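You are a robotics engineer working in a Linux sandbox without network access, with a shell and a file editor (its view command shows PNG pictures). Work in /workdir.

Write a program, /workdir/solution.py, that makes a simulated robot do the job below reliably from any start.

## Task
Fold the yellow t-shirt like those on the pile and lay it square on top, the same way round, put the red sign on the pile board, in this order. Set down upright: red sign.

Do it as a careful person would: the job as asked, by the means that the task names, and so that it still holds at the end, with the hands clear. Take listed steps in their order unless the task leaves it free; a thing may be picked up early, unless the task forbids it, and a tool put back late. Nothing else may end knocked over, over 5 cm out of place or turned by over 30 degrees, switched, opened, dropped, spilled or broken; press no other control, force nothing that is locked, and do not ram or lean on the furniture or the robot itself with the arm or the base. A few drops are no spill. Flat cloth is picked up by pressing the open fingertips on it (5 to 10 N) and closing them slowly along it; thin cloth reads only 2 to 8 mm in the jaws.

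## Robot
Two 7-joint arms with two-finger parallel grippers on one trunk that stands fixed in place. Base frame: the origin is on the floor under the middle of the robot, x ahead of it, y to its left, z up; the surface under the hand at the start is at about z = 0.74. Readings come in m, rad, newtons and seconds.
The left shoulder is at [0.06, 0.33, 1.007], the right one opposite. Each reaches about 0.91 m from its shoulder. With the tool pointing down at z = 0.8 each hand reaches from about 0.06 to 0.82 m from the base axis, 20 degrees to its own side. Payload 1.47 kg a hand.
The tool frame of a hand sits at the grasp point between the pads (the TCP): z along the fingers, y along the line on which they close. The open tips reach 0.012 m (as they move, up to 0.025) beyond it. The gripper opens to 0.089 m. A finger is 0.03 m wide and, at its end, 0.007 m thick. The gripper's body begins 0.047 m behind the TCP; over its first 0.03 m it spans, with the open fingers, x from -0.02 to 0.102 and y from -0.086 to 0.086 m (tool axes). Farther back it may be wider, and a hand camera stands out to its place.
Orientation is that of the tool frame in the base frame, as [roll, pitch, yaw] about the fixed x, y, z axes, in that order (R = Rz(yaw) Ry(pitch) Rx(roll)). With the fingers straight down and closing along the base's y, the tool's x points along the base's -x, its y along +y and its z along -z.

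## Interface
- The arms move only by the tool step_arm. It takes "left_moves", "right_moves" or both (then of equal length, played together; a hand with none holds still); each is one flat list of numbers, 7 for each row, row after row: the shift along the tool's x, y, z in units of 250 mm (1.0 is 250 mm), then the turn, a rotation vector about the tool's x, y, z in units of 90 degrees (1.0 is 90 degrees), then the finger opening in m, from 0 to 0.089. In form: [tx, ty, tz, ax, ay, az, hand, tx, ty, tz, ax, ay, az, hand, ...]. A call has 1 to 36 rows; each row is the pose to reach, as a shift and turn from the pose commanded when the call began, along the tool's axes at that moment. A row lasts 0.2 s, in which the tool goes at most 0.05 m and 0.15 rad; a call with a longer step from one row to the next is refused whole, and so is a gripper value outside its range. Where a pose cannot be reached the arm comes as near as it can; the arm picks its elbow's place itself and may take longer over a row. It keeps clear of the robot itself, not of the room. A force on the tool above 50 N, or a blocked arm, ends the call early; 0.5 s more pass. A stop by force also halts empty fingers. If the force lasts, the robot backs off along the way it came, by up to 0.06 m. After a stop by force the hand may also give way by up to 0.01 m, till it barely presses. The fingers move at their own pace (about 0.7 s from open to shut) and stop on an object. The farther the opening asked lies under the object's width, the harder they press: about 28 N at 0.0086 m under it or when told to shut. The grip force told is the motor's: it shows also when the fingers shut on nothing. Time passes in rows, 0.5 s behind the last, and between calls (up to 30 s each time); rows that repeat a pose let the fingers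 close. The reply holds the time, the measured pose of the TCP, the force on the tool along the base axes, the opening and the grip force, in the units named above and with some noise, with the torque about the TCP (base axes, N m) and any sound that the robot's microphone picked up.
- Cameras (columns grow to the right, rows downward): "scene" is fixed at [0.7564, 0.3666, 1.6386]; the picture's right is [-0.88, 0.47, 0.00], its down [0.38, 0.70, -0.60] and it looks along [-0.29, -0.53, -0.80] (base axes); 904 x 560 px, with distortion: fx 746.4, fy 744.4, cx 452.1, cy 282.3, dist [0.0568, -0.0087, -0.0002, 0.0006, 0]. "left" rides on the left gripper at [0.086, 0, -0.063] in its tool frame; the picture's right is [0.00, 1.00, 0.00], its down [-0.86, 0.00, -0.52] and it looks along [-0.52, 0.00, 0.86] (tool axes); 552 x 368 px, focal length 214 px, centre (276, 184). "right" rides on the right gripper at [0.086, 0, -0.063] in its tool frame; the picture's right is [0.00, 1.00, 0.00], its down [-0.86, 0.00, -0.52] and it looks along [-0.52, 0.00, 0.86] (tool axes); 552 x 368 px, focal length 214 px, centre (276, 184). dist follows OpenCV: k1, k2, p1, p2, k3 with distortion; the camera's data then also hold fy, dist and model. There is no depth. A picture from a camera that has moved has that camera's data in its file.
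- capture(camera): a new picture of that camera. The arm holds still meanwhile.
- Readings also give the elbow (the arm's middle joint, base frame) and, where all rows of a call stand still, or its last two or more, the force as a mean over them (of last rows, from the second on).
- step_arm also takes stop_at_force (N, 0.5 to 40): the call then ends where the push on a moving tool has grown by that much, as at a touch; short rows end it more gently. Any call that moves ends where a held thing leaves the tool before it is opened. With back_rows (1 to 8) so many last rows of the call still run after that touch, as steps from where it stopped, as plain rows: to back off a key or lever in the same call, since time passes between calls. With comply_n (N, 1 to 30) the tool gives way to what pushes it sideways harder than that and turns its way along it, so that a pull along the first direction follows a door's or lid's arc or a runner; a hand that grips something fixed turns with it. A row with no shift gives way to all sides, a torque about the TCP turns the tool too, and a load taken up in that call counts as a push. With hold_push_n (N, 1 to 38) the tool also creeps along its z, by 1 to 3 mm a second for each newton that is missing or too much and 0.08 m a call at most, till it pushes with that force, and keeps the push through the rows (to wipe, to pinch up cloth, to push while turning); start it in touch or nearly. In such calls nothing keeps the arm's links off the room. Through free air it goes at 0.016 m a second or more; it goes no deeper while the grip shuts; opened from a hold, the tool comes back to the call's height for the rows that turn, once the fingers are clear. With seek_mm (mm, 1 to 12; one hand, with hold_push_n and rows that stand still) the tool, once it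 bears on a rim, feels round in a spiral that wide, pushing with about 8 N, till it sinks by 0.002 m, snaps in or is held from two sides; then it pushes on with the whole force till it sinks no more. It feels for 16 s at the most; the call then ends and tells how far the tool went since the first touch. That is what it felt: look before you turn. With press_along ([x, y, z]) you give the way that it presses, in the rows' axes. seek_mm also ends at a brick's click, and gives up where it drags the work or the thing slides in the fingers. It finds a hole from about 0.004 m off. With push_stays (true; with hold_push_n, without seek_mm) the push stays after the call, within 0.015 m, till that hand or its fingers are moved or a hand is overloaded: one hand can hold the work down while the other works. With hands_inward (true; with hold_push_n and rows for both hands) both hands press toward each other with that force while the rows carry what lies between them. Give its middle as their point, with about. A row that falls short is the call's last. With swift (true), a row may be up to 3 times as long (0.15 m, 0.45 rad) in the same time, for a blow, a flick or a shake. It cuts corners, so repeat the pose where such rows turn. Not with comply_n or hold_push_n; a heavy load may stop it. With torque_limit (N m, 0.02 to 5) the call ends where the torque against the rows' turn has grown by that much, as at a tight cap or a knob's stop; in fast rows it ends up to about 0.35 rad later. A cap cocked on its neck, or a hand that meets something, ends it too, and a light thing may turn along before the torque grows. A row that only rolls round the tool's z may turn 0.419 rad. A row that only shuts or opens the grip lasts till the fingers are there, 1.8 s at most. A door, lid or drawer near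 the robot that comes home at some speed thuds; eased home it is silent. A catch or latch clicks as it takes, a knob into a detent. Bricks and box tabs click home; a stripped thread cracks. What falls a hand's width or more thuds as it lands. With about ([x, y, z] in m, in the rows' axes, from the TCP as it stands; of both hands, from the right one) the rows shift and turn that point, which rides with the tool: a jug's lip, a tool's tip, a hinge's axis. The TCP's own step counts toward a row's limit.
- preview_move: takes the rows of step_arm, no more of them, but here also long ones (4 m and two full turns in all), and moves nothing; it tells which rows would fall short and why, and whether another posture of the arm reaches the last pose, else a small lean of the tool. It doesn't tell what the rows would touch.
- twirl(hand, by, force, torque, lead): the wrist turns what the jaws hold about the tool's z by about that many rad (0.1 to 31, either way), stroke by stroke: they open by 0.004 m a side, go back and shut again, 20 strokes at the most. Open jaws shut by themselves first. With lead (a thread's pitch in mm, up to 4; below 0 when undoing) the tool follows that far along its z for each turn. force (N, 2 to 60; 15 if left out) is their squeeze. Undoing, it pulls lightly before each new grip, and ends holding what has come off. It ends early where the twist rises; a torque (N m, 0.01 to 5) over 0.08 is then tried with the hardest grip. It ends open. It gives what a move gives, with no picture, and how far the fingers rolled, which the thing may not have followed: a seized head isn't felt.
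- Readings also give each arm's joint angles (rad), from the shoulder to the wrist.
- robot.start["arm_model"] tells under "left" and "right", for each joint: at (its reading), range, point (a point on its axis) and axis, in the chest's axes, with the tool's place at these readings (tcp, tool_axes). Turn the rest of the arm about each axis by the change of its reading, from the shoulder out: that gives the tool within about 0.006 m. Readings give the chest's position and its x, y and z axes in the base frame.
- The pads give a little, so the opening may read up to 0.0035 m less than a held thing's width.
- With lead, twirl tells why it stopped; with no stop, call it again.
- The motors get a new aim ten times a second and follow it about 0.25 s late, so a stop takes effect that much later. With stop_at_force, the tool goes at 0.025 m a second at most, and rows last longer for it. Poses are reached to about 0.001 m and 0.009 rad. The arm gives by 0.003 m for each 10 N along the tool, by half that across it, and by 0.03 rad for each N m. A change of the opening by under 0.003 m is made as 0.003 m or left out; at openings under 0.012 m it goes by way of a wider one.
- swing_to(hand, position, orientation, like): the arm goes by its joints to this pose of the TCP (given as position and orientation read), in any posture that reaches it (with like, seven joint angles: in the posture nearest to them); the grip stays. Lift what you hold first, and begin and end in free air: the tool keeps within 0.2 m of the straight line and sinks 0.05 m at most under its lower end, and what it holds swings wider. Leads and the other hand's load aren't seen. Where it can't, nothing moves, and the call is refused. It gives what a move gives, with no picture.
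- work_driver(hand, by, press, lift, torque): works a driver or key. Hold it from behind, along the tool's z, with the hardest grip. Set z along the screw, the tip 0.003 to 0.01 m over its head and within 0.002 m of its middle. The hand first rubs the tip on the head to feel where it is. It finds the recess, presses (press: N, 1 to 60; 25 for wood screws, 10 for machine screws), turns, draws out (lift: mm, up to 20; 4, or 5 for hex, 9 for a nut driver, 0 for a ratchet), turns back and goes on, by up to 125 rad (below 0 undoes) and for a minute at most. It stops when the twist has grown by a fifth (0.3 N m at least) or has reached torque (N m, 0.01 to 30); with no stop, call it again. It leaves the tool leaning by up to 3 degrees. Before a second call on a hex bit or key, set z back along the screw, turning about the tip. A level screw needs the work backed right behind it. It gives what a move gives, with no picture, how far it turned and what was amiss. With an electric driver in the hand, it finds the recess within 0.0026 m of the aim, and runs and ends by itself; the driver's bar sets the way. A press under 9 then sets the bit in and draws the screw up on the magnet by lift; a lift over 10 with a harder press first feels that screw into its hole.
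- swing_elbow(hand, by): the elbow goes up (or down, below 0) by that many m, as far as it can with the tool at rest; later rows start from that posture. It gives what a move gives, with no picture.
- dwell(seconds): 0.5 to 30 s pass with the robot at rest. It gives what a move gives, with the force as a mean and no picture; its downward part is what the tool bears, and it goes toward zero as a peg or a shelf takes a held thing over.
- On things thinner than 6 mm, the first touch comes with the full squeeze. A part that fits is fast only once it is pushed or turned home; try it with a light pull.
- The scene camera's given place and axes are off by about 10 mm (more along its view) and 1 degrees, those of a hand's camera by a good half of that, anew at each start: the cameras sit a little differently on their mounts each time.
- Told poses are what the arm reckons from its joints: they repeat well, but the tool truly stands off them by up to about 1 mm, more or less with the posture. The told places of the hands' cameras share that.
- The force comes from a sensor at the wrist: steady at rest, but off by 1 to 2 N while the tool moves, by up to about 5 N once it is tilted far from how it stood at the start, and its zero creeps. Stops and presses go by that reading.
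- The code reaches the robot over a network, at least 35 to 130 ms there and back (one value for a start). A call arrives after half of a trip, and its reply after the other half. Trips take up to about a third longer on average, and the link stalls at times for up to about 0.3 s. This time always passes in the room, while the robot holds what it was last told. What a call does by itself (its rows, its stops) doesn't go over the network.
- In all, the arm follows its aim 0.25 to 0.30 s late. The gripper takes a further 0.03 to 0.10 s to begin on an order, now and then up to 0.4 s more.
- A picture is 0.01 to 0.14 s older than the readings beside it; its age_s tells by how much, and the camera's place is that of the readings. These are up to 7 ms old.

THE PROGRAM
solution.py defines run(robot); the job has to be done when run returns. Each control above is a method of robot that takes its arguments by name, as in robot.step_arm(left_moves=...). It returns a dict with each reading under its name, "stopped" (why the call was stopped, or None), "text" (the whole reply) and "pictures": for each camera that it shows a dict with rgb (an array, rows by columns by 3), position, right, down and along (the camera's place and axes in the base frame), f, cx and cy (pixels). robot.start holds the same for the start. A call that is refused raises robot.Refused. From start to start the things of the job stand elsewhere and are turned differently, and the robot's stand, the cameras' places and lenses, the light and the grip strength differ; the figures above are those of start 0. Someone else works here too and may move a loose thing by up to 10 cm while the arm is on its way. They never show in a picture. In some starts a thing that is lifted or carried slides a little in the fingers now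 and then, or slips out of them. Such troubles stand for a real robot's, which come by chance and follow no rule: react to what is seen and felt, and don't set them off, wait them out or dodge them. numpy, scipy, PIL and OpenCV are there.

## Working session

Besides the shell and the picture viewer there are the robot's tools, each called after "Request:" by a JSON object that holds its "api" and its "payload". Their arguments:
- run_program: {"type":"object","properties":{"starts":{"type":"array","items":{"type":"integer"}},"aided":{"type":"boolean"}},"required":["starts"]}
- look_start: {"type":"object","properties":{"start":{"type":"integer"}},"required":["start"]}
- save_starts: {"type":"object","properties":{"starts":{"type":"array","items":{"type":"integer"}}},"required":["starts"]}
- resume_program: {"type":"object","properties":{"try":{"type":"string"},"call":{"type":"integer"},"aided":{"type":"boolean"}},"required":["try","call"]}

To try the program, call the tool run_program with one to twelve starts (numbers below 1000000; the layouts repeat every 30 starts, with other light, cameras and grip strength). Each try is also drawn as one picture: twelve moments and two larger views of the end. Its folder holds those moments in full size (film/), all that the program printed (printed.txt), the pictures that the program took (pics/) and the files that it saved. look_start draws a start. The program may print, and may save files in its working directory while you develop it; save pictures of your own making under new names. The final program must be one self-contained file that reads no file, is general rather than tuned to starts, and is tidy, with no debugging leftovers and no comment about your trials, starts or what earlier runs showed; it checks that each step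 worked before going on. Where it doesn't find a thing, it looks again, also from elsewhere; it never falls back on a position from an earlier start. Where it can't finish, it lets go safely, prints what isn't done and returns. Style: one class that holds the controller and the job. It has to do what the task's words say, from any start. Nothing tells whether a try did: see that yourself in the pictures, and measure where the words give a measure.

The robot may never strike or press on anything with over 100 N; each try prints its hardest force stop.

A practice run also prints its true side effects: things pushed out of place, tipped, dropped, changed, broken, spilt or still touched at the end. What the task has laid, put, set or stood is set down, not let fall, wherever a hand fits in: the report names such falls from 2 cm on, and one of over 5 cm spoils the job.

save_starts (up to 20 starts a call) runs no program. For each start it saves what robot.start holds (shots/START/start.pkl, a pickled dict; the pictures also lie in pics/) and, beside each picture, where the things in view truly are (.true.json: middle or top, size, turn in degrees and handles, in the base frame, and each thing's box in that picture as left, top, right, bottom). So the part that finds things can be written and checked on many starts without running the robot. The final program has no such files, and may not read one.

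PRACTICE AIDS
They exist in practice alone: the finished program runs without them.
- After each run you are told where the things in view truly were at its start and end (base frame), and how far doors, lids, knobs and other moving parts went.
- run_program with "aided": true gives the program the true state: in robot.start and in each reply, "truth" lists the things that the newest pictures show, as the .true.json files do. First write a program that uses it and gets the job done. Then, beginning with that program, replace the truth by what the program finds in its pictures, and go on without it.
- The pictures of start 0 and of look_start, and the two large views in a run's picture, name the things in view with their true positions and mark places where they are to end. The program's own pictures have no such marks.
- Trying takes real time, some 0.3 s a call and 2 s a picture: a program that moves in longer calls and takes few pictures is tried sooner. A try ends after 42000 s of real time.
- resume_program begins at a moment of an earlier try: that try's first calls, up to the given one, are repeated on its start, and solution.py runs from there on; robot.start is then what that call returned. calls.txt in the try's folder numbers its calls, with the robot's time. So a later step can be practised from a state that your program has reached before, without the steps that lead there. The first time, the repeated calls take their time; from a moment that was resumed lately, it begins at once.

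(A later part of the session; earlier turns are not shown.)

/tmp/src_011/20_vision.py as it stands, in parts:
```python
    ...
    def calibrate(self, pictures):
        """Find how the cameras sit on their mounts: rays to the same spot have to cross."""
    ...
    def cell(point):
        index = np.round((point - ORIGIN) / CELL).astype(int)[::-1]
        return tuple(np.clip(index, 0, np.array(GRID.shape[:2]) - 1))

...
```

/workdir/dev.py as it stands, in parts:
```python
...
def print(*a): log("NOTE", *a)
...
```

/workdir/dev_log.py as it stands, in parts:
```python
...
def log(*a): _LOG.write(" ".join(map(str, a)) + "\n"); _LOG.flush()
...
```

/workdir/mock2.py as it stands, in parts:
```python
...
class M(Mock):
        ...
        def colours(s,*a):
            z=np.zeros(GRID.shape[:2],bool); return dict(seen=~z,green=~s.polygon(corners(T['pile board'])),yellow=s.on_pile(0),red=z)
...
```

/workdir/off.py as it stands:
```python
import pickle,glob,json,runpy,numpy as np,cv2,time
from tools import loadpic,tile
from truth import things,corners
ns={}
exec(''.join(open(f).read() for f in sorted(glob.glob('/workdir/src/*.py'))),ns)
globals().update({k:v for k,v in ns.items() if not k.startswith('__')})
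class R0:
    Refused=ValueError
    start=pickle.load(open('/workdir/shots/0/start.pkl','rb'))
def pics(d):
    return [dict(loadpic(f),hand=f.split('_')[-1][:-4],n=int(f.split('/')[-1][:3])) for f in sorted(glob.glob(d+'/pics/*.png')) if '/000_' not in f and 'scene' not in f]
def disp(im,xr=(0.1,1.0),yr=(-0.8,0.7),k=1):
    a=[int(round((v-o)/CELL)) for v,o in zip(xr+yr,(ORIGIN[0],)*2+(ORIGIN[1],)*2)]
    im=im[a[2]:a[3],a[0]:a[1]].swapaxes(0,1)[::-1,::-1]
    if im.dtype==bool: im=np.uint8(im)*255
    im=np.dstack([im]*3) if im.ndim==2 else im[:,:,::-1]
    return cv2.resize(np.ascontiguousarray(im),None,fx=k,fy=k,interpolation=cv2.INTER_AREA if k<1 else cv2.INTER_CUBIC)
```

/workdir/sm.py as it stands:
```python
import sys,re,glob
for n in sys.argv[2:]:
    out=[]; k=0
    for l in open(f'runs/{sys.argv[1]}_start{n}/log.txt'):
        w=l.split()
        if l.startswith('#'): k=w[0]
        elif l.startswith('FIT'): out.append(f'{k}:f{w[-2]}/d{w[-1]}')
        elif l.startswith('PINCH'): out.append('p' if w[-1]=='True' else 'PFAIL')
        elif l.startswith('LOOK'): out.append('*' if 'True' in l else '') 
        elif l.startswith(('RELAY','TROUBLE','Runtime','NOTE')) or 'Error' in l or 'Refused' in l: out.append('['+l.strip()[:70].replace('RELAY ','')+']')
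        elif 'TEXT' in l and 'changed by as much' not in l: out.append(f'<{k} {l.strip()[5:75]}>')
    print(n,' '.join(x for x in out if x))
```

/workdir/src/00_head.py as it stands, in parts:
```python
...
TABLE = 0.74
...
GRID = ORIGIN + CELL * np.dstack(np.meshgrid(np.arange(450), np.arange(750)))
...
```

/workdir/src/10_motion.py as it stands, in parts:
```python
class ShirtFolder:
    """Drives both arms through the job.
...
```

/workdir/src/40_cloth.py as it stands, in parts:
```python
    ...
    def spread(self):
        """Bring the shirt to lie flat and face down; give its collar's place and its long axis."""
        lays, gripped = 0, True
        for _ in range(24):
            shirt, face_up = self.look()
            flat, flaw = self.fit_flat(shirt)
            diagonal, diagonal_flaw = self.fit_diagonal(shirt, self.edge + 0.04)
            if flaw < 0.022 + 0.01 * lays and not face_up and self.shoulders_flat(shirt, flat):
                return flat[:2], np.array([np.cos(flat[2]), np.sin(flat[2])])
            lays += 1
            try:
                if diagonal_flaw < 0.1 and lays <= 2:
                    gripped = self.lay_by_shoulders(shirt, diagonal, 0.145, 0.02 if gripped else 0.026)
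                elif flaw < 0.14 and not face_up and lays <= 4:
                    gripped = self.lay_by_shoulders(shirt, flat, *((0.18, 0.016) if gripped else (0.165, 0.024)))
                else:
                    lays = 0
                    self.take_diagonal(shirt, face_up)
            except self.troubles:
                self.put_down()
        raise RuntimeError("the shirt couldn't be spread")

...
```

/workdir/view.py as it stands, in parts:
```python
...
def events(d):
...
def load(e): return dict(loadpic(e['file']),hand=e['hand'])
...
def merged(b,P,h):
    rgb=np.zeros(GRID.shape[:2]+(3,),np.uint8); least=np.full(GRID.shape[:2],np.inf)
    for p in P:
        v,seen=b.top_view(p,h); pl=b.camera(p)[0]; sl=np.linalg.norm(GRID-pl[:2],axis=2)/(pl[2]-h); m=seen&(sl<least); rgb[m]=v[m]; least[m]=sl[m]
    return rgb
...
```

```bash
cd /workdir && python sm.py 012 4 5 6 8 9 10 13 15 16 17 18 20 | sed 's/\[NOTE /[/g; s/\[TROUBLE[^]]*\]//g; s/(0.145, 0.02)/S/g; s/(0.18, 0.016)/R/g'; python fin.py 012 4 5 6 8 9 10 13 15 17 18 20
```

```text
4 #33:f3.813/d0.613 p p p #55:f0.438/d1.256 p p * #71:f0.452/d0.037 [S] p #81:f0.08/d0.249 [R] p #91:f0.033/d0.202 p p p p p [package [0.21  0.173] fill 0.93 misfit 0.015] p [offset 0.024] p  #168:f3.912/d1.214 p p p #191:f0.507/d0.033 [S] p * #201:f0.051/d0.23 p p * #217:f0.494/d0.042 [S] p #227:f0.069/d0.227 [R] p #237:f0.026/d0.201 p <#246 left hand out of reach, approached as far as the arm can: row 3 (row 3> p p p p [package [0.215 0.162] fill 0.89 misfit 0.027] p [offset 0.008] [Done.]
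5 #33:f3.783/d0.612 p p p #55:f0.603/d0.252 p p * #71:f0.526/d0.047 [S] p #81:f0.091/d0.258 [R] p #91:f0.039/d0.241 p p p p p [package [0.215 0.177] fill 0.91 misfit 0.017] p [offset 0.040] p  * #168:f3.967/d0.758 p p p * #190:f0.686/d0.051 [S] p #200:f0.155/d0.233 p p * #216:f0.822/d0.046 [S] p #226:f0.064/d0.279 [R] p #236:f0.093/d0.223 [R] p #246:f0.031/d0.195 p p p p p [package [0.219 0.157] fill 0.93 misfit 0.030] p [offset 0.006] [Done.]
6 #33:f3.911/d0.636 p p p #55:f1.002/d0.286 p p * #71:f0.515/d0.044 [S] p #81:f0.052/d0.219 [R] p #91:f0.032/d0.195 p p p p p [package [0.214 0.154] fill 0.87 misfit 0.035] [Starting over: the shirt isn't folded neatly]  #154:f3.396/d1.294 p  #169:f3.001/d1.717 p p p #192:f0.941/d0.408 p p p #215:f1.176/d0.339 p p p * #238:f1.168/d0.064 [S]  * #245:f1.106/d0.064 [S]  * #252:f1.113/d0.063 p p p #275:f0.781/d0.302 p p * #291:f0.557/d0.269 p p * #307:f0.495/d0.074 [S] p #317:f0.222/d0.222 p p #333:f0.652/d0.048 [S] p #343:f0.098/d0.246 [R] p #353:f0.026/d0.218 p <#362 left hand out of reach, approached as far as the arm can: row 6 (row 6> p p p p [package [0.208 0.192] fill 0.83 misfit 0.032] p [offset 0.031] [Not done: the shirt isn't folded neatly on the pile]
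8 #33:f3.912/d0.645 p p p #55:f0.644/d0.21 p p * #71:f0.514/d0.048 [S] p #81:f0.04/d0.225 [R] p #91:f0.03/d0.212 p p p PFAIL p p [package [0.202 0.156] fill 0.94 misfit 0.029] [Starting over: the shirt isn't folded neatly]  #161:f3.443/d0.783 p p p #184:f0.572/d0.228 p p #200:f0.679/d0.068 [S] p * #210:f0.132/d0.238 <#211 left hand out of reach, approached as far as the arm can: row 10 (row >  <#212 left hand out of reach, approached as far as the arm can: row 2 (row 2> * #218:f0.128/d0.235 p p #234:f1.618/d1.0 p p p * #257:f0.845/d0.327 p p #272:f0.231/d0.201 p p * #288:f0.633/d0.057 [S] p #298:f0.219/d0.257 p p * #314:f0.647/d0.038 [S] p #324:f0.067/d0.237 [R] p #334:f0.03/d0.216 p p p p p [package [0.203 0.164] fill 0.92 misfit 0.022] p [offset 0.026] [Not done: the shirt isn't folded neatly on the pile]
9 #33:f4.0/d0.755 p p p * #56:f0.711/d0.294 p p * #72:f0.688/d0.192 p p * #88:f0.645/d0.249 <#89 left hand out of reach, approached as far as the arm can: row 8 (row 8>  <#90 left hand out of reach, approached as far as the arm can: row 2 (row 2> * #96:f0.646/d0.25 p p * #112:f0.501/d0.058 [S] p #122:f0.146/d0.214 p p #138:f0.994/d0.549 p p p #161:f0.714/d0.529 p p #177:f0.758/d0.051 [S] p #187:f0.068/d0.229 [R] p #197:f0.036/d0.217 p <#204 left hand out of reach, approached as far as the arm can: row 4 (row 4> [Starting over: the load slipped or the arm was stopped]  #213:f3.002/d1.635 p p p #236:f1.031/d0.213 p p p #258:f0.938/d0.217 <#259 left hand out of reach, approached as far as the arm can: row 10 (row >  #266:f0.942/d0.218 p p  #288:f3.406/d1.38 p p p [Starting over: the shirt isn't in sight]  [Stopped: the shirt couldn't be folded] [Not done: the shirt isn't folded neatly on the pile; the sign isn]
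10 #33:f3.864/d1.625 p p p #55:f0.865/d0.288 p p * #70:f0.468/d0.022 [S] p #80:f0.061/d0.218 [R] p #90:f0.028/d0.206 p p p p PFAIL p [package [0.214 0.167] fill 0.89 misfit 0.018] p [offset 0.032] p  #174:f5.454/d0.834 p p p #196:f0.457/d0.183 p p #212:f0.612/d0.04 [S] p * #222:f0.062/d0.23 <#223 left hand out of reach, approached as far as the arm can: row 12 (row >  <#224 left hand out of reach, approached as far as the arm can: row 3 (row 3> * #230:f0.062/d0.23 p p * #246:f0.505/d0.058 [S] p #256:f0.081/d0.23 [R] p #266:f0.028/d0.198 p p p p p [package [0.21  0.163] fill 0.90 misfit 0.023] p [offset 0.019] [Not done: the shirt isn't folded neatly on the pile]
13 #33:f3.796/d0.713 p p p #56:f0.697/d0.06 [S] p #66:f0.094/d0.272 [R] p #76:f0.061/d0.243 [R] p #86:f0.033/d0.231 p p p p p [package [0.206 0.175] fill 0.88 misfit 0.021] p [offset 0.024] p  #163:f3.367/d0.315 p p p #186:f0.695/d0.101 p p #202:f0.494/d0.057 [S] p * #212:f0.214/d0.246 <#213 left hand out of reach, approached as far as the arm can: row 8 (row 8>  <#214 left hand out of reach, approached as far as the arm can: row 2 (row 2> * #220:f0.214/d0.244 p p * #236:f0.552/d0.053 [S] p #246:f0.056/d0.215 [R] p #256:f0.033/d0.216 p p p p p [package [0.224 0.177] fill 0.85 misfit 0.026] p [offset 0.010] [Done.]
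15 #33:f3.835/d0.738 p p p #56:f0.771/d0.256 p p #72:f0.684/d0.036 [S] p #82:f0.044/d0.226 [R] p #92:f0.024/d0.208 p p p p p [package [0.211 0.177] fill 0.87 misfit 0.024] p [offset 0.019] p  #169:f3.375/d0.145 p p p <#189 left hand out of reach, approached as far as the arm can: row 3 (row 3> #192:f1.237/d0.634 p p p <#212 left hand out of reach, approached as far as the arm can: row 3 (row 3> #215:f1.3/d0.503 p <#222 right hand out of reach, approached as far as the arm can: row 10 (row>  <#223 right hand out of reach, approached as far as the arm can: row 2 (row > [Starting over: the hands would meet]  <#224 right hand out of reach, approached as far as the arm can: row 2 (row > [Stopped: the hands would meet] <#227 right hand out of reach, approached as far as the arm can: row 4 (row > [Not done: the shirt isn't folded neatly on the pile; the sign isn]
16 [Stopped: the table with its shirts isn't in sight] [Not done: the shirt isn't folded neatly on the pile; the sign isn]
17 #33:f3.837/d0.655 p p p #55:f0.872/d0.223 p p p #77:f0.586/d0.315 p p * #92:f0.388/d0.063 [S] p #102:f0.051/d0.224 [R] p #112:f0.021/d0.22 p p p p p [package [0.209 0.191] fill 0.85 misfit 0.028] [Starting over: the shirt isn't folded neatly]  #175:f2.884/d1.297 p p <#185 left hand out of reach, approached as far as the arm can: row 3 (row 3>  <#186 left hand out of reach, approached as far as the arm can: row 2 (row 2> #194:f3.995/d1.432 p p p #217:f0.477/d0.071 [S] p * #227:f0.068/d0.225 p p #243:f0.991/d0.164 p p p * #266:f0.615/d0.281 <#267 left hand out of reach, approached as far as the arm can: row 10 (row >  <#268 left hand out of reach, approached as far as the arm can: row 2 (row 2> * #274:f0.62/d0.284 p p #290:f0.288/d0.201 p p #306:f0.571/d0.043 [S] p #316:f0.043/d0.223 [R] p #326:f0.02/d0.202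 p <#335 left hand out of reach, approached as far as the arm can: row 2 (row 2> p p p p [package [0.213 0.168] fill 0.89 misfit 0.021] p [offset 0.011] [Done.]
18 #33:f3.79/d0.626 p p p #56:f0.725/d0.27 p p * #72:f0.431/d0.056 [S]  * #79:f0.424/d0.054 [S]  * #86:f0.427/d0.055 p p #102:f0.55/d0.034 [S] p * #112:f0.046/d0.228 p p #128:f0.888/d0.29 p p #144:f0.855/d0.395 <#145 left hand out of reach, approached as far as the arm can: row 9 (row 9>  #152:f0.856/d0.392 p p p #174:f1.085/d0.517 p p p * #197:f0.621/d0.226 <#198 left hand out of reach, approached as far as the arm can: row 9 (row 9>  <#199 left hand out of reach, approached as far as the arm can: row 2 (row 2> * #205:f0.621/d0.225 p p #221:f0.346/d0.177 p p #237:f0.587/d0.048 [S] p #247:f0.058/d0.216 [R] p #257:f0.022/d0.209 p <#264 left hand out of reach, approached as far as the arm can: row 5 (row 5> [Starting over: the load slipped or the arm was stopped]  #273:f3.074/d1.567 p p p #296:f1.085/d0.479 p p p #319:f1.023/d0.346 p p p #342:f0.864/d0.072 [S] p #352:f0.035/d0.225 [R] p #362:f0.113/d0.227 [R] p #372:f0.116/d0.196 [R] p #382:f0.033/d0.196 p <#389 left hand out of reach, approached as far as the arm can: row 4 (row 4> [Starting over: the load slipped or the arm was stopped]  <#391 left hand out of reach, approached as far as the arm can: row 6 (row 6> [Stopped: the shirt couldn't be folded] [Not done: the shirt isn't folded neatly on the pile; the sign isn]
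20 #37:f3.862/d0.714 p p p * #60:f0.693/d0.278 p p #76:f1.307/d1.476 p p p #99:f0.794/d0.368 p p * #115:f0.619/d0.279 p p #130:f0.713/d0.215 p p #145:f0.658/d0.356 p p #160:f0.941/d0.256 <#161 left hand out of reach, approached as far as the arm can: row 10 (row >  <#162 left hand out of reach, approached as far as the arm can: row 2 (row 2> #168:f0.817/d0.232 p p p #191:f0.695/d0.049 [S] p #201:f0.072/d0.242 [R] p #211:f0.031/d0.208 p p p p p [package [0.205 0.166] fill 0.88 misfit 0.020] p [offset 0.021] p  #288:f4.664/d0.192 p p p #310:f0.626/d0.041 [S] p * #320:f0.096/d0.231 p p #335:f1.42/d0.153 p p p #357:f1.158/d0.481 <#358 left hand out of reach, approached as far as the arm can: row 9 (row 9>  <#359 left hand out of reach, approached as far as the arm can: row 2 (row 2> #365:f1.165/d0.484 p p p #387:f1.088/d0.331 p p p #409:f0.2/d0.214 p <#416 right hand out of reach, approached as far as the arm can: row 9 (row >  <#417 right hand out of reach, approached as far as the arm can: row 2 (row > [Starting over: the hands would meet]  <#418 right hand out of reach, approached as far as the arm can: row 2 (row > [Stopped: the hands would meet] <#421 right hand out of reach, approached as far as the arm can: row 4 (row > [Not done: the shirt isn't folded neatly on the pile; the sign isn]
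```

View /workdir/v/a.png

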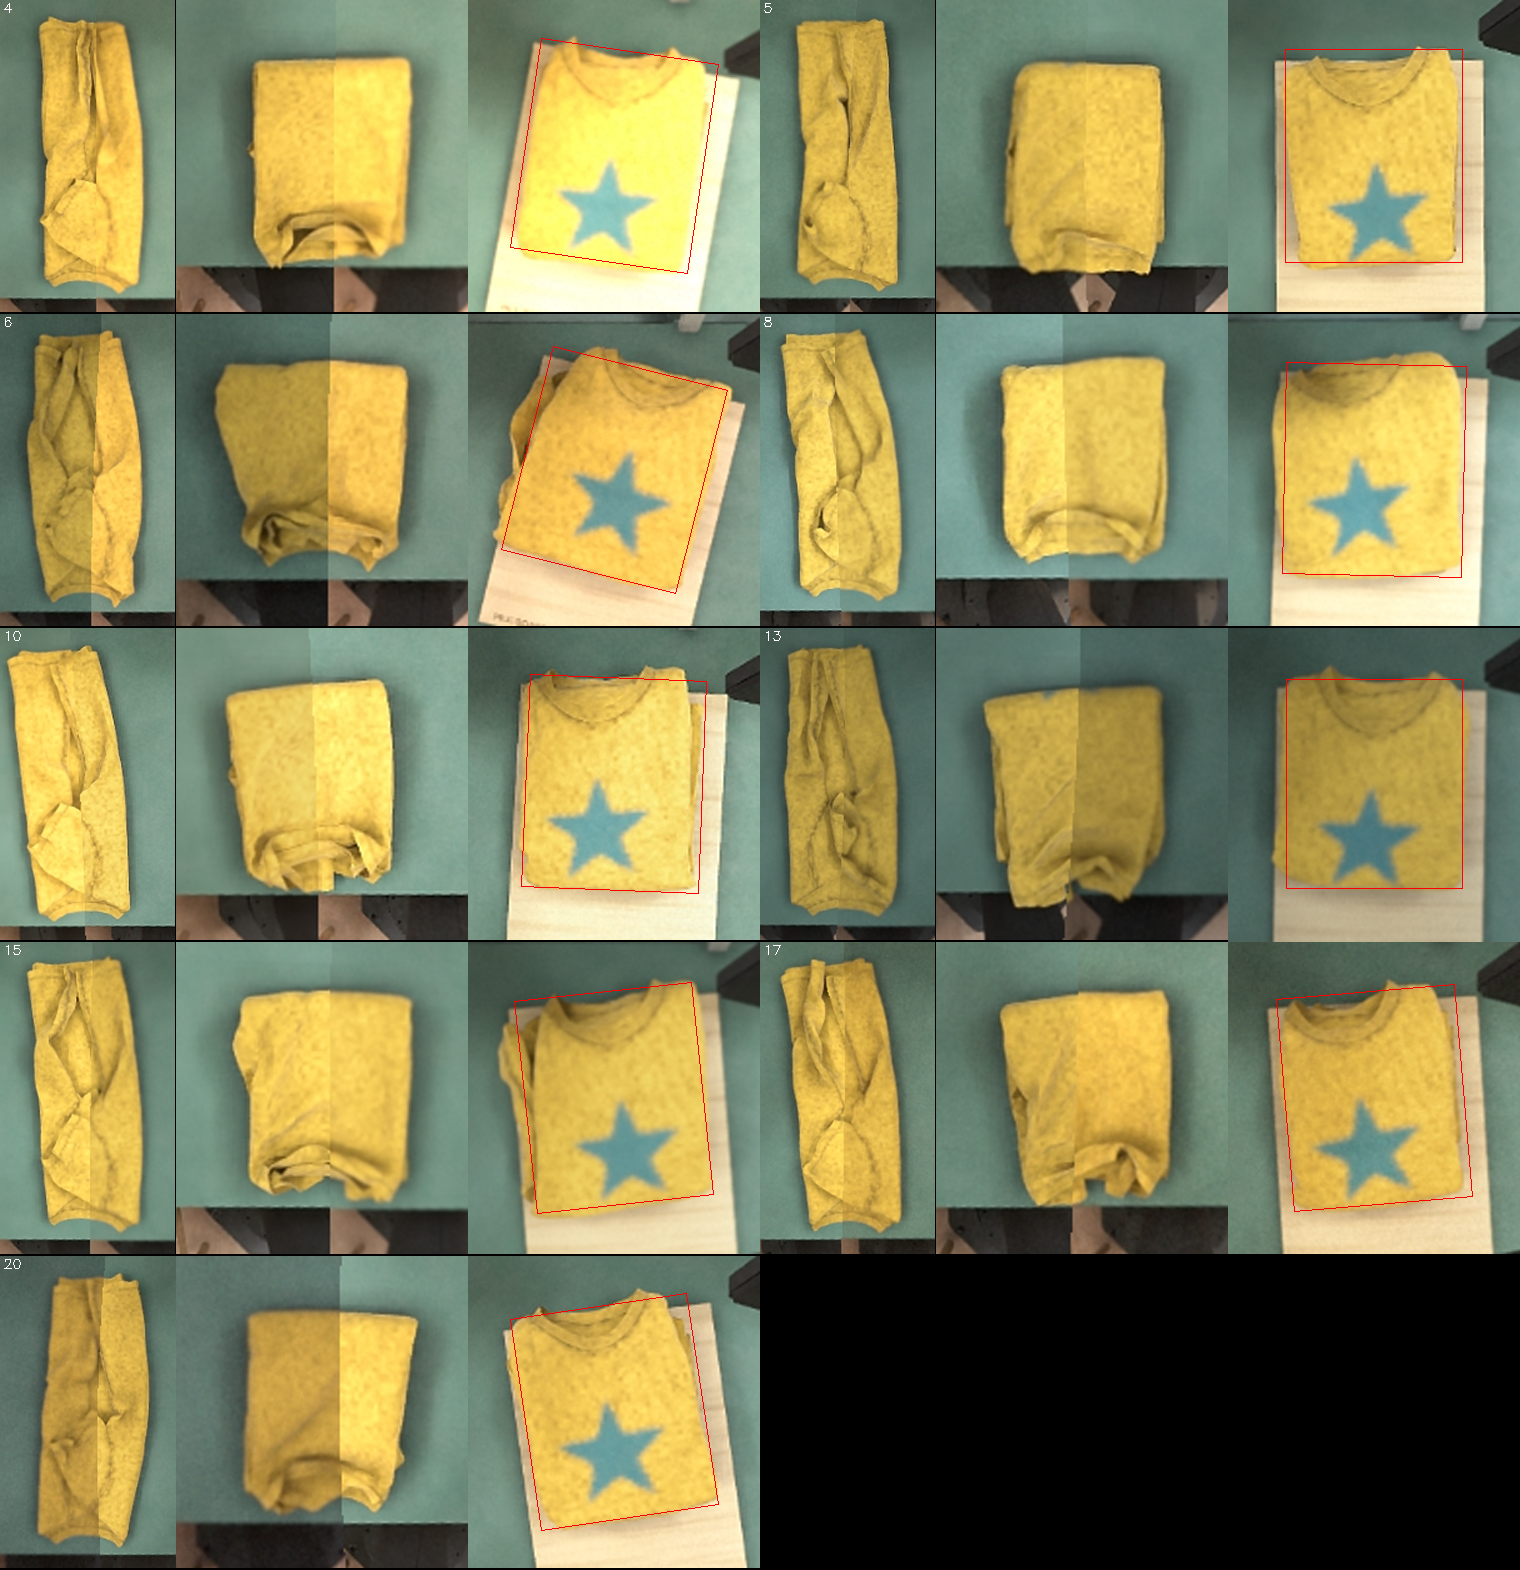

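```bash
cd /workdir && python pf.py 012 all c=5 5:245-320 6:90-140 8:90-140 15:90-140 17:111-160 && cp v/a.png v/b.png && python pf.py 011 all c=5 3:83-130 19:103-150 && python -c "
import cv2,numpy as np
a,b=cv2.imread('v/b.png'),cv2.imread('v/a.png'); print(a.shape,b.shape)"
```

```text
(1680, 1350, 3) (560, 1350, 3)
```

View /workdir/v/b.png

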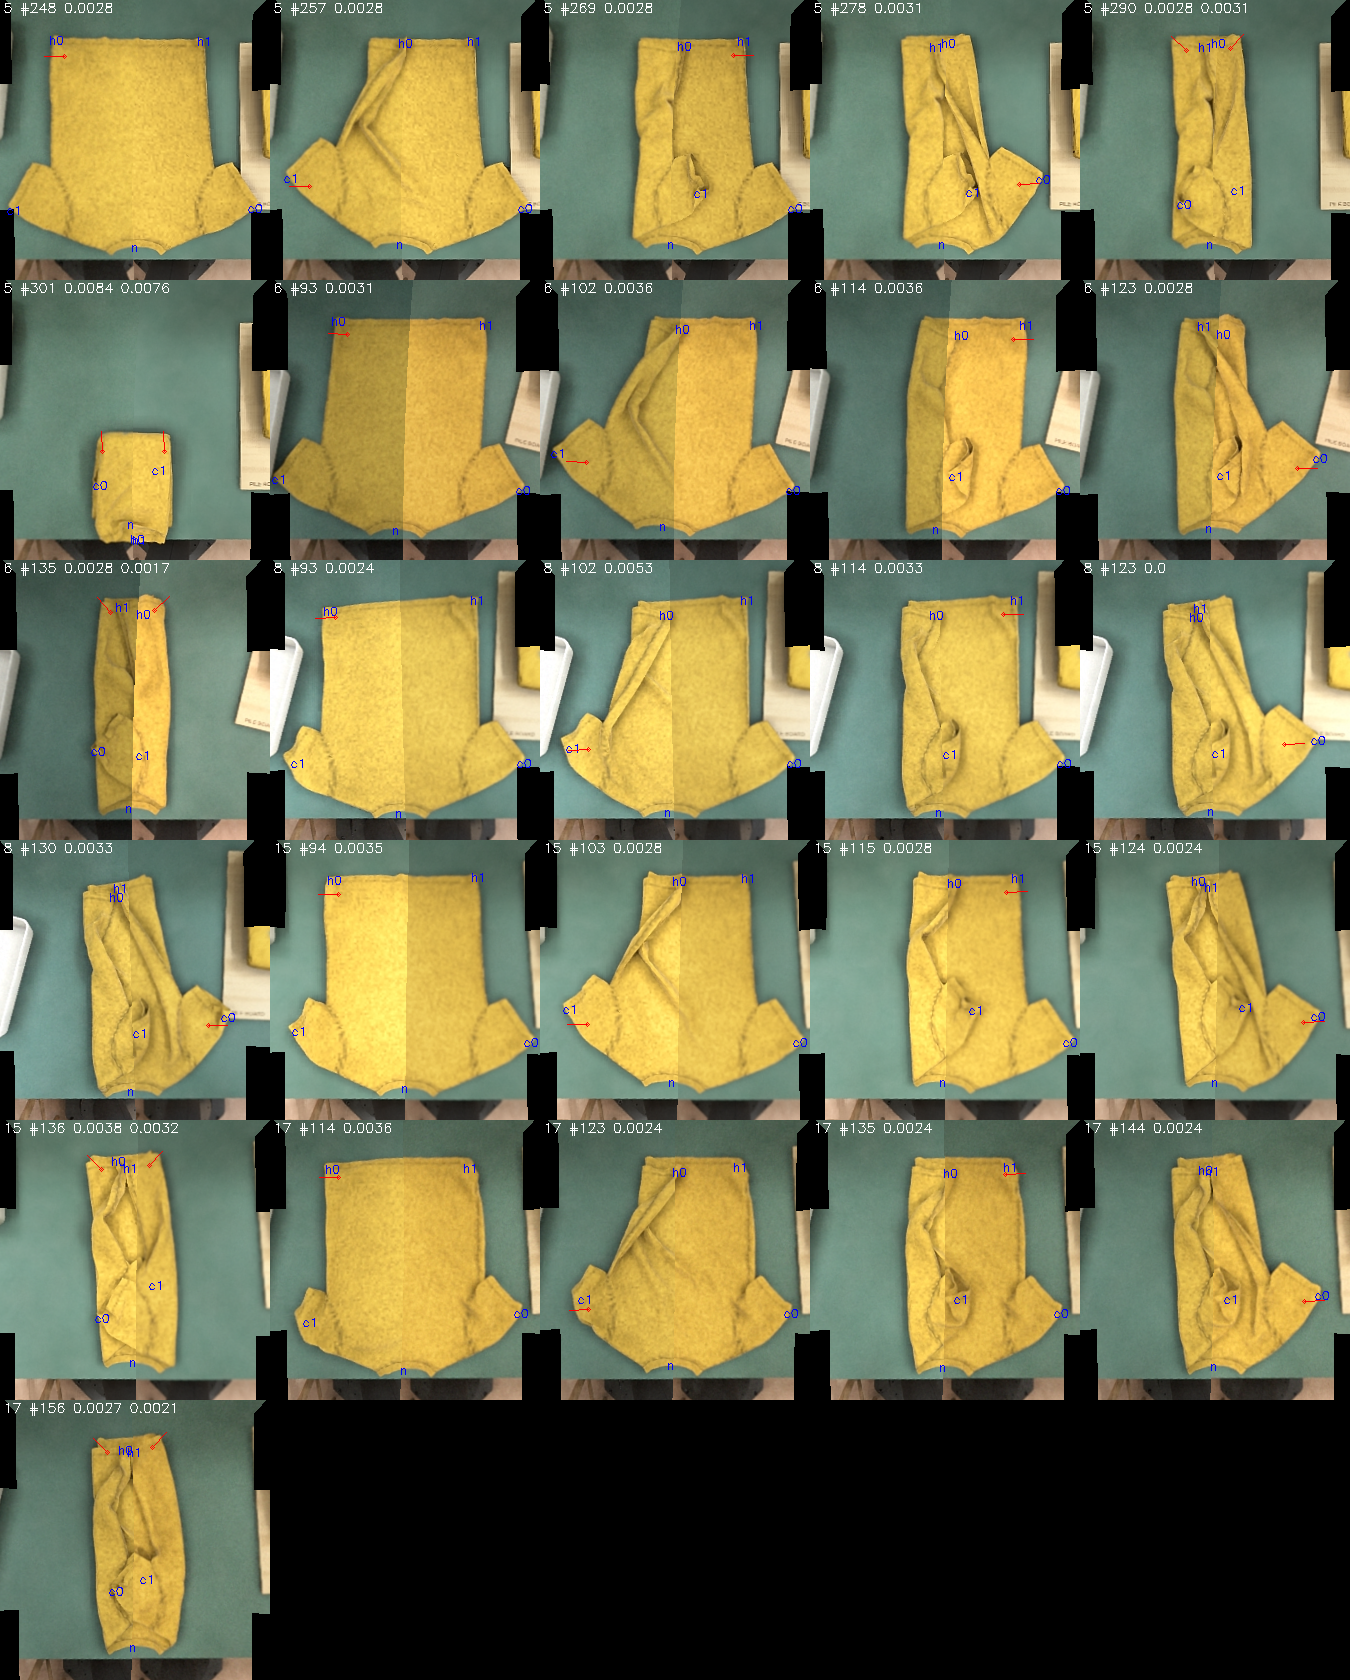

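View /workdir/v/a.png

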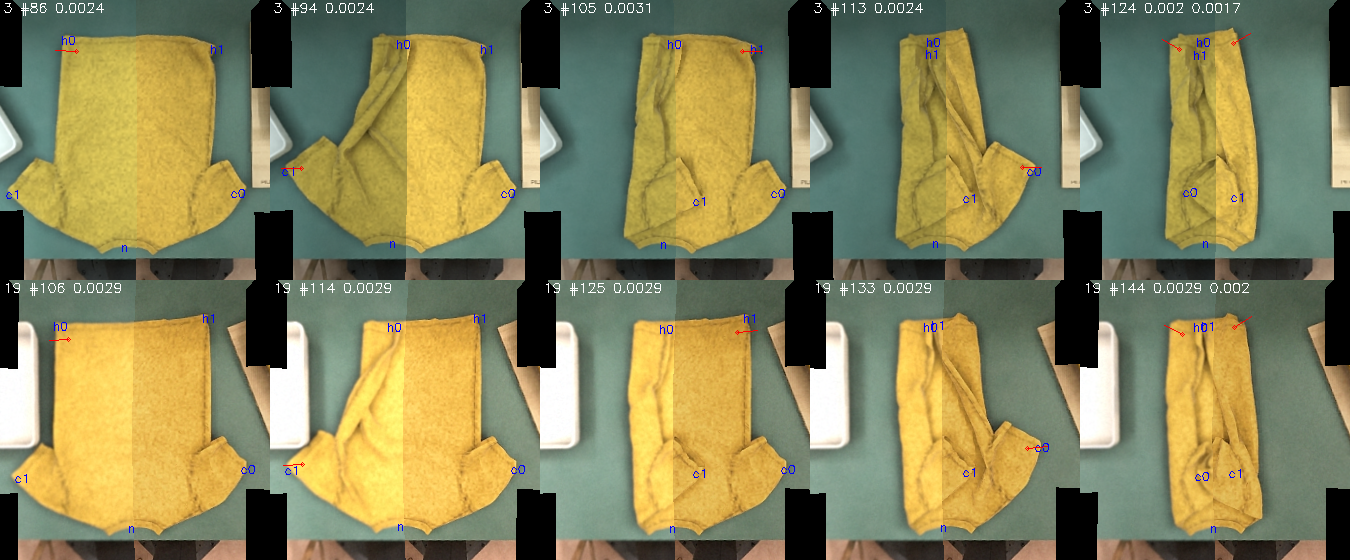

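```bash
cd /workdir && grep -h "out of reach" runs/012_*/log.txt | cut -c1-230 | sort | uniq -c | sort -rn | head -4; python - <<'E'
import re,glob
for n in (4,6,8,9,10,13,15,17,18,20):
    L=open(f'runs/012_start{n}/log.txt').read().split('\n'); last=-9
    for i,l in enumerate(L):
        if 'out of reach' in l:
            h='l' if 'left' in l else 'r'; k=[j for j in range(i) if re.match(r'#\d+ t=',L[j])][-1]; num=int(L[k].split()[0][1:])
            if num>last+1:
                m=re.search(r'\| '+h+r' (\[.*?\]).*?q=(\[.*?\])',L[k]); print(n,num,h,m[1],m[2])
            last=num
E
python - <<'E'
import pickle
s=pickle.load(open('/workdir/shots/0/start.pkl','rb'))
print([ (j['range']) for j in s['arm_model']['left']['joints']] if 'joints' in s['arm_model']['left'] else s['arm_model']['left'])
E
```

```text
      2       TEXT left hand out of reach, approached as far as the arm can: row 2 (row 2: joint 1 at its end (1 is at the shoulder); short by 0.029 m and 0.0 rad)
      1       TEXT right hand out of reach, approached as far as the arm can: row 9 (row 9: joint 1 at its end (1 is at the shoulder); short by 0.004 m and 0.017 rad)
      1       TEXT right hand out of reach, approached as far as the arm can: row 4 (row 4: joint 1 at its end (1 is at the shoulder); short by 0.031 m and 0.0 rad)
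      1       TEXT right hand out of reach, approached as far as the arm can: row 4 (row 4: joint 1 at its end (1 is at the shoulder); short by 0.029 m and 0.0 rad)
4 246 l [0.692, 0.042, 0.775] [3.1, -1.5, -1.6, 0.9, -1.5, 1.6, 0.8]
6 362 l [0.692, 0.05, 0.865] [3.1, -1.4, -1.6, 0.9, -1.4, 1.7, 0.8]
8 211 l [0.767, -0.025, 0.906] [3.1, -1.4, -1.7, 0.9, -1.4, 1.1, 0.2]
9 89 l [0.523, -0.094, 0.923] [3.1, -1.2, -1.6, 1.4, -1.2, 1.6, 0.4]
9 204 l [0.706, 0.061, 0.804] [3.1, -1.5, -1.6, 0.9, -1.5, 1.6, 0.8]
9 259 l [0.34, -0.129, 0.896] [3.1, -1.0, -1.6, 1.8, -1.0, 1.4, 0.2]
10 223 l [0.74, 0.052, 0.842] [3.1, -1.5, -1.6, 0.8, -1.5, 1.5, 0.2]
13 213 l [0.654, -0.055, 0.914] [3.1, -1.3, -1.6, 1.1, -1.4, 1.5, 0.3]
15 189 l [0.302, 0.232, 0.782] [-2.0, 1.2, 1.5, 2.9, -1.3, 0.9, -0.8]
15 212 l [0.296, 0.283, 0.782] [-2.2, 1.4, 1.5, 2.9, -1.3, 1.1, -0.9]
15 222 r [0.598, 0.068, 0.924] [3.1, -1.2, -1.6, 1.2, -1.3, 1.6, 0.5]
15 227 r [0.599, 0.064, 0.942] [3.1, -1.2, -1.6, 1.2, -1.2, 1.6, 0.5]
17 185 l [0.328, 0.192, 0.862] [0.4, -0.5, -0.1, 2.9, 0.4, 0.7, -1.2]
17 267 l [0.589, -0.049, 0.904] [3.1, -1.2, -1.7, 1.2, -1.2, 1.6, 0.4]
17 335 l [0.743, 0.086, 0.775] [3.1, -1.5, -1.6, 0.8, -1.6, 1.5, 0.7]
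18 145 l [0.355, -0.138, 0.912] [3.1, -1.0, -1.6, 1.8, -1.0, 1.4, 0.2]
18 198 l [0.568, -0.065, 0.914] [3.1, -1.2, -1.7, 1.3, -1.1, 1.5, 0.4]
18 264 l [0.7, 0.05, 0.802] [3.1, -1.5, -1.6, 0.9, -1.5, 1.6, 0.8]
18 389 l [0.698, 0.051, 0.806] [3.1, -1.5, -1.6, 0.9, -1.4, 1.6, 0.8]
18 391 l [0.694, 0.053, 1.046] [3.1, -1.1, -1.6, 0.8, -1.3, 1.7, 0.8]
20 161 l [0.408, -0.131, 0.914] [3.1, -1.1, -1.6, 1.6, -1.1, 1.4, 0.1]
20 358 l [0.46, -0.114, 0.904] [3.1, -1.2, -1.6, 1.5, -1.2, 1.6, 0.5]
20 416 r [0.635, 0.045, 0.919] [3.1, -1.2, -1.7, 1.1, -1.2, 1.5, 0.4]
20 421 r [0.634, 0.044, 0.938] [3.1, -1.2, -1.6, 1.1, -1.3, 1.6, 0.4]
{'at': [0.48049, -0.06667, 0.0562, 1.98601, 0.00332, 1.2226, -2.60595], 'range': [[-3.05433, 3.05433], [-2.02458, 2.05949], [-3.05433, 3.05433], [-0.05236, 3.15905], [-3.05433, 3.05433], [-1.65806, 3.10669], [-3.05433, 3.05433]], 'point': [[0.06, 0.33, 0.0], [0.06, 0.33, 0.0], [0.0427, 0.339, 0.2923], [0.0877, 0.3122, 0.2958], [0.3872, 0.1343, 0.2517], [0.3872, 0.1343, 0.2517], [0.4526, 0.0956, 0.1547]], 'axis': [[0.0, 0.0, -1.0], [0.4622, 0.8868, 0.0], [0.0591, -0.0308, -0.9978], [0.5111, 0.8595, 0.0037], [-0.8085, 0.4792, 0.3416], [0.5101, 0.8601, 0.0006], [0.0001, -0.0007, 1.0]], 'slides': [False, False, False, False, False, False, False], 'tcp': [0.4526, 0.0958, 0.0049], 'tool_axes': [[-1.0, -0.0004, 0.0001], [-0.0004, 1.0, 0.0007], [-0.0001, 0.0007, -1.0]]}
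```

```bash
cd /workdir && python - <<'E'
import re
def trace(n,h,lo,hi):
    print('start',n,h)
    for l in open(f'runs/012_start{n}/log.txt'):
        m=re.match(r'#(\d+) t=',l)
        if m and lo<=int(m[1])<=hi:
            q=re.search(r'\| '+h+r' (\[.*?\]).*?q=(\[.*?\])',l)
            if q: print(m[1],q[1],q[2].replace(' ',''))
trace(9,'l',74,91); trace(9,'l',195,206); trace(15,'r',214,224)
E
cat kin.py | head -50
```

```text
start 9 l
74 [0.534, -0.134, 0.77] [0.9,0.9,-0.2,1.3,0.2,1.0,-0.1]
75 [0.536, -0.138, 0.767] [0.9,0.9,-0.2,1.3,0.2,1.0,-0.1]
76 [0.3, 0.135, 0.977] [1.1,-0.9,-0.5,2.7,-0.2,1.0,-0.5]
82 [0.53, 0.194, 1.141] [1.4,-0.6,-0.9,2.0,-0.3,1.0,-1.1]
83 [0.529, 0.221, 1.141] [1.3,-0.6,-1.0,2.0,-0.3,1.0,-1.1]
84 [0.329, 0.214, 0.782] [1.3,-0.6,-1.4,3.0,-0.4,0.3,-1.3]
85 [0.29, 0.213, 0.902] [0.9,-1.1,-0.8,3.0,-0.4,0.9,-1.0]
86 [0.507, 0.195, 1.064] [1.6,-0.4,-1.2,1.9,-0.1,1.2,-1.2]
89 [0.523, -0.094, 0.923] [3.1,-1.2,-1.6,1.4,-1.2,1.6,0.4]
90 [0.523, -0.094, 0.927] [3.1,-1.2,-1.6,1.4,-1.1,1.6,0.3]
91 [0.448, 0.396, 1.056] [1.7,-1.4,-0.9,2.0,-1.1,2.1,-0.8]
start 9 l
195 [0.51, 0.192, 1.062] [1.9,-0.9,-1.2,1.9,-0.6,1.4,-0.8]
198 [0.507, 0.195, 1.063] [1.9,-0.9,-1.2,1.9,-0.6,1.4,-0.8]
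201 [0.707, 0.167, 0.832] [2.9,-1.0,-2.3,1.2,-0.8,1.3,0.6]
202 [0.706, 0.166, 0.772] [2.9,-1.1,-2.3,1.2,-0.8,1.2,0.6]
203 [0.709, 0.147, 0.767] [3.0,-1.1,-2.3,1.2,-0.8,1.2,0.6]
204 [0.706, 0.061, 0.804] [3.1,-1.5,-1.6,0.9,-1.5,1.6,0.8]
206 [0.408, 0.015, 0.814] [2.6,-1.4,-1.5,2.1,-1.4,1.6,0.0]
start 15 r
216 [0.446, -0.298, 1.056] [1.3,-0.6,-0.9,2.1,-0.5,1.5,-1.1]
219 [0.446, -0.298, 1.055] [1.3,-0.6,-0.9,2.1,-0.4,1.5,-1.1]
220 [0.536, -0.076, 1.023] [2.3,-0.3,-1.8,1.8,-0.0,1.1,-1.1]
222 [0.598, 0.068, 0.924] [3.1,-1.2,-1.6,1.2,-1.3,1.6,0.5]
223 [0.598, 0.067, 0.929] [3.1,-1.2,-1.6,1.2,-1.2,1.5,0.5]
224 [0.599, 0.066, 0.935] [3.1,-1.2,-1.6,1.2,-1.2,1.6,0.5]
import pickle,numpy as np
from scipy.spatial.transform import Rotation as Rot
from base import down,frame
S=pickle.load(open('/workdir/shots/0/start.pkl','rb'))
M=S['arm_model']; CH=np.array([0,0,1.007])
def rod(a,t):
    K=np.array([[0,-a[2],a[1]],[a[2],0,-a[0]],[-a[1],a[0],0]]); return np.eye(3)+np.sin(t)*K+(1-np.cos(t))*K@K
def fk(h,q):
    m=M[h]; R=np.eye(3); t=np.zeros(3); P=[];A=[]
    for i in range(7):
        a=np.array(m['axis'][i]); a/=np.linalg.norm(a); p=np.array(m['point'][i])
        P.append(R@p+t+CH); A.append(R@a)
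        r=rod(a,q[i]-m['at'][i]); t=R@(p-r@p)+t; R=R@r
    return R@np.array(m['tcp'])+t+CH, R@np.array(m['tool_axes']).T, np.array(P),np.array(A)
def ik(h,p,R,q=None,it=100):
    m=M[h]; q=np.array(M['left']['at'] if q is None and h=='left' else (m['at'] if q is None else q)); rg=np.array(m['range'])
    for _ in range(it):
        x,r,P,A=fk(h,q); e=np.r_[np.array(p)-x,0.3*Rot.from_matrix(R@r.T).as_rotvec()]
        if np.linalg.norm(e)<3e-4: break
        J=np.vstack([np.cross(A,x-P).T,0.3*A.T])
        d=J.T@np.linalg.solve(J@J.T+4e-4*np.eye(6),e); d*=min(1,0.2/np.abs(d).max())
        q=np.clip(q+d,rg[:,0]+.03,rg[:,1]-.03)
    return q,np.linalg.norm(e)
if __name__=='__main__':
    for pitch in (0,30,45,60,90):
        for yaw in (0,-45,-90):
            out=[]
            for xy in ((0.4,0.08),(0.5,0.08),(0.5,0.3),(0.6,0.2),(0.7,0.2),(0.78,0.2),(0.7,-0.2)):
                zs=[z for z in np.arange(0.75,1.8,0.05) if ik('left',[*xy,z],down(yaw,pitch),it=60)[1]<1e-3]
                out.append(f'{xy}:{min(zs):.2f}-{max(zs):.2f}' if zs else f'{xy}:none')
            print(pitch,yaw,*out)
```

```bash
cd /workdir && python - <<'E'
import re
for n in (5,9,15,20):
    L=open(f'runs/012_start{n}/log.txt').read().split('\n'); out=[]
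    for i,l in enumerate(L):
        if l.startswith('LOOK'):
            k=[j for j in range(i) if re.match(r'#\d+ t=',L[j])][-1]
            q=re.findall(r'q=\[(.*?)\]',L[k]); out.append('/'.join(x.split(',')[0] for x in q))
    print(n,' '.join(out))
L=open(f'runs/012_start9/log.txt').read().split('\n')
for l in L:
    m=re.match(r'#(\d+) t=',l)
    if m and (int(m[1])<3 or 30<int(m[1])<33 or 90<int(m[1])<95): print(re.sub(r' w=.*?q=',' ',l)[:200])
E
grep -n "" runs/012_start9/log.txt | sed -n '/#305/,/#323/p' | sed 's/ q=\[[^]]*\]//g' | cut -c1-210
```

```text
5 -0.3/-0.6 0.4/0.3 0.6/0.3 0.4/0.2 0.3/0.1 0.3/0.1 0.2/0.1 0.2/0.1 0.2/0.1 0.2/0.1 0.2/-0.0 0.2/-0.0 0.1/-0.0 0.2/0.2 0.4/0.6 0.2/0.4 0.7/0.5 0.4/0.3 0.3/0.2 0.2/0.1 0.2/0.1 0.1/0.1 0.1/0.2 0.1/0.1 0.1/0.1 0.1/0.1 0.1/0.1 -0.0/0.0
9 -0.3/-0.5 0.2/0.3 0.6/0.3 1.6/0.3 0.2/0.2 0.7/0.2 0.5/0.1 1.3/0.1 1.7/0.7 1.9/0.6 1.9/0.5 1.9/0.3 1.9/0.3 0.2/0.2 0.9/0.7 1.9/1.7 0.2/0.2 0.2/0.2
15 -0.4/-0.5 -0.2/0.2 0.3/0.2 0.1/0.2 0.1/0.1 0.1/0.1 0.1/0.1 0.0/0.1 0.0/0.1 0.0/0.0 0.1/-0.1 0.1/-0.1 0.0/-0.3 0.1/0.2 -1.4/0.7 -1.4/1.9
20 -0.2/-0.4 0.1/0.2 0.5/0.2 0.5/0.5 0.7/0.4 2.0/0.4 2.0/0.3 2.0/0.3 0.2/0.2 0.5/0.6 0.4/0.5 0.3/0.3 0.3/0.3 0.3/0.3 0.2/0.3 0.2/0.3 0.2/0.3 0.2/0.1 0.2/0.1 0.1/0.1 0.2/0.2 0.6/0.6 0.4/0.4 2.0/0.4 2.1/0.8 0.2/0.2 0.6/0.6 2.1/2.1
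#1 t=2.2 real=2 n=0 | r [0.42, -0.3, 1.104] [0.1, -0.4, -0.0, 2.0, -0.0, 1.5, -1.5]
#2 t=4.3 real=2 n=0 | l [0.42, 0.3, 1.106] [0.1, -0.4, -0.0, 2.0, -0.0, 1.5, -1.5]
#31 t=52.7 real=3 n=9 | l [0.508, 0.19, 1.063] [-0.3, -0.1, 0.4, 1.9, 0.4, 1.3, -1.6] | r [0.508, -0.168, 1.065] [-0.5, -0.1, 0.6, 1.9, 0.4, 1.3, -1.5]
#91 t=228.7 real=3 n=12 | l [0.448, 0.396, 1.056] [1.7, -1.4, -0.9, 2.0, -1.1, 2.1, -0.8] | r [0.447, -0.364, 1.055] [0.1, -0.3, -0.2, 2.1, -0.0, 1.3, -1.6]
#92 t=232.1 real=4 n=0 | l [0.42, 0.301, 1.105] [0.1, -0.4, -0.0, 2.0, -0.0, 1.5, -1.5]
#93 t=233.1 real=1 n=0 | r [0.42, -0.3, 1.105] [0.1, -0.4, -0.0, 2.0, -0.0, 1.5, -1.5]
#94 t=234.7 real=1 n=4 | l [0.51, 0.195, 1.063] [0.2, -0.1, -0.1, 1.9, 0.4, 1.3, -1.5] | r [0.507, -0.162, 1.063] [0.2, -0.1, -0.0, 1.9, 0.4, 1.3, -1.5]
393:#305 t=841.9 real=64 n=15 | l [0.527, 0.165, 1.138] w=0.0044 g=24.1 f=[-0.4, -1.0, 0.0] | r [0.53, -0.134, 1.14] w=0.0068 g=18.7 f=[-0.5, 0.9, -0.6]
394:#306 t=843.7 real=29 n=16 | l [0.528, 0.182, 1.138] w=0.0044 g=24.2 f=[-0.4, -2.5, -0.2] | r [0.53, -0.152, 1.14] w=0.0068 g=19.1 f=[-0.5, 2.7, -0.5]
395:      TEXT stopped in row 3 (left hand): the force on the tool changed by as much as was asked; the commanded pose now lies on the row's line, as far along as the tool got
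396:#307 t=848.6 real=76 n=21 | l [0.328, 0.181, 0.784] w=0.0044 g=24.3 f=[0.7, -2.2, 1.5] | r [0.328, -0.148, 0.784] w=0.0065 g=19.0 f=[0.4, 2.2, 1.5]
397:#308 t=851.2 real=32 n=6 | l [0.288, 0.182, 0.903] w=0.03 g=0.0 f=[0.1, 0.4, -0.1] | r [0.288, -0.149, 0.904] w=0.03 g=0.0 f=[-0.1, 0.0, 0.0]
398:#309 t=854.1 real=24 n=7 | l [0.508, 0.194, 1.064] w=0.0887 g=0.1 f=[0.1, 0.0, 0.1] | r [0.508, -0.162, 1.064] w=0.0887 g=0.0 f=[-0.1, -0.1, 0.2]
399:#310 pic left ([[0.248, 0.042, 0.037], [0.201, 0.133, 0.057], [0.289, 0.224, 0.001], [0.358, -0.053, 0.009]], [0.373, 0.04, 0.004], 0.25, 0.086)
400:#311 pic right ([[0.248, 0.042, 0.037], [0.201, 0.133, 0.057], [0.289, 0.224, 0.001], [0.358, -0.053, 0.009]], [0.373, 0.04, 0.004], 0.25, 0.086)
401:#312 t=856.0 real=14 n=5 | l [0.508, 0.394, 1.064] w=0.0887 g=0.0 f=[0.2, 0.2, 0.1] | r [0.508, 0.037, 1.064] w=0.0887 g=0.1 f=[-0.1, -0.3, 0.3]
402:#313 pic left ([[0.248, 0.042, 0.037], [0.201, 0.133, 0.057], [0.289, 0.224, 0.001], [0.358, -0.053, 0.009]], [0.373, 0.04, 0.004], 0.25, 0.086)
403:#314 pic right ([[0.248, 0.042, 0.037], [0.201, 0.133, 0.057], [0.289, 0.224, 0.001], [0.358, -0.053, 0.009]], [0.373, 0.04, 0.004], 0.25, 0.086)
404:#315 t=859.5 real=23 n=9 | l [0.509, -0.004, 1.062] w=0.0887 g=0.1 f=[0.2, 0.3, 0.6] | r [0.508, -0.361, 1.062] w=0.0887 g=0.0 f=[-0.1, -0.2, 0.3]
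405:#316 pic left ([[0.248, 0.042, 0.037], [0.201, 0.133, 0.057], [0.289, 0.224, 0.001], [0.358, -0.053, 0.009]], [0.373, 0.04, 0.004], 0.25, 0.086)
406:#317 pic right ([[0.248, 0.042, 0.037], [0.201, 0.133, 0.057], [0.289, 0.224, 0.001], [0.358, -0.053, 0.009]], [0.373, 0.04, 0.004], 0.25, 0.086)
407:NOTE Starting over: the shirt isn't in sight
408:TROUBLE the shirt isn't in sight
409:#318 t=863.6 real=31 n=12 | l [0.447, 0.394, 1.055] w=0.0887 g=0.1 f=[0.3, 0.3, 0.5] | r [0.447, -0.364, 1.055] w=0.0887 g=0.0 f=[-0.1, 0.1, 0.5]
410:#319 t=865.2 real=13 n=1 | l [0.448, 0.397, 1.055] w=0.0887 g=0.0 f=[0.4, 0.3, 0.6] | r [0.447, -0.364, 1.055] w=0.0887 g=0.1 f=[-0.1, 0.1, 0.5]
411:#320 t=866.6 real=10 n=0 | l [0.42, 0.3, 1.105] w=0.0887 g=0.1 f=[0.2, 0.5, 0.3]
412:#321 t=867.9 real=10 n=0 | r [0.419, -0.3, 1.105] w=0.0887 g=0.0 f=[0.1, 0.2, 0.5]
413:NOTE Stopped: the shirt couldn't be folded
414:#322 t=869.9 real=14 n=4 | l [0.42, 0.3, 1.105] w=0.06 g=0.0 f=[0.0, 0.4, 0.6]
415:#323 t=871.5 real=10 n=4 | r [0.419, -0.3, 1.105] w=0.0597 g=0.2 f=[0.1, 0.0, 0.5]
```

```bash
cd /workdir && cat > a.py <<'E'
from view import *
d='runs/012_start16'; ev=events(d); b=ShirtFolder(R0); P=[load(e) for e in ev if e['kind']=='pic'][:10]; b.calibrate(P)
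view=b.colours(P,TABLE); rgb=merged(b,P,TABLE)
m=np.zeros_like(rgb); m[view['green']]=(0,160,0); m[view['yellow']]=(255,255,0); m[view['red']]=(255,0,0)
cv2.imwrite('v/a.png',np.hstack([disp(rgb),disp(m)]))
top = view["green"][np.abs(GRID[:, 0, 1]) < 0.35].mean(axis=0); print(top[60:200:6].round(2))
for p in ((0.35,0.1),(0.5,0.08),(0.62,-0.29),(0.7,0.1),(0.4,0.4),(0.4,-0.5)): print(p,rgb[b.cell(np.array(p))])
E
python a.py
```

```text
[0.15 0.15 0.17 0.21 0.19 0.2  0.98 1.   1.   0.91 0.9  0.9  0.99 0.98
 1.   1.   0.94 0.76 0.58 0.54 0.61 0.61 0.69 0.72]
(0.35, 0.1) [123 141 116]
(0.5, 0.08) [227 170  66]
(0.62, -0.29) [229 255 139]
(0.7, 0.1) [ 99 116  92]
(0.4, 0.4) [131 149 124]
(0.4, -0.5) [124 204 211]
```

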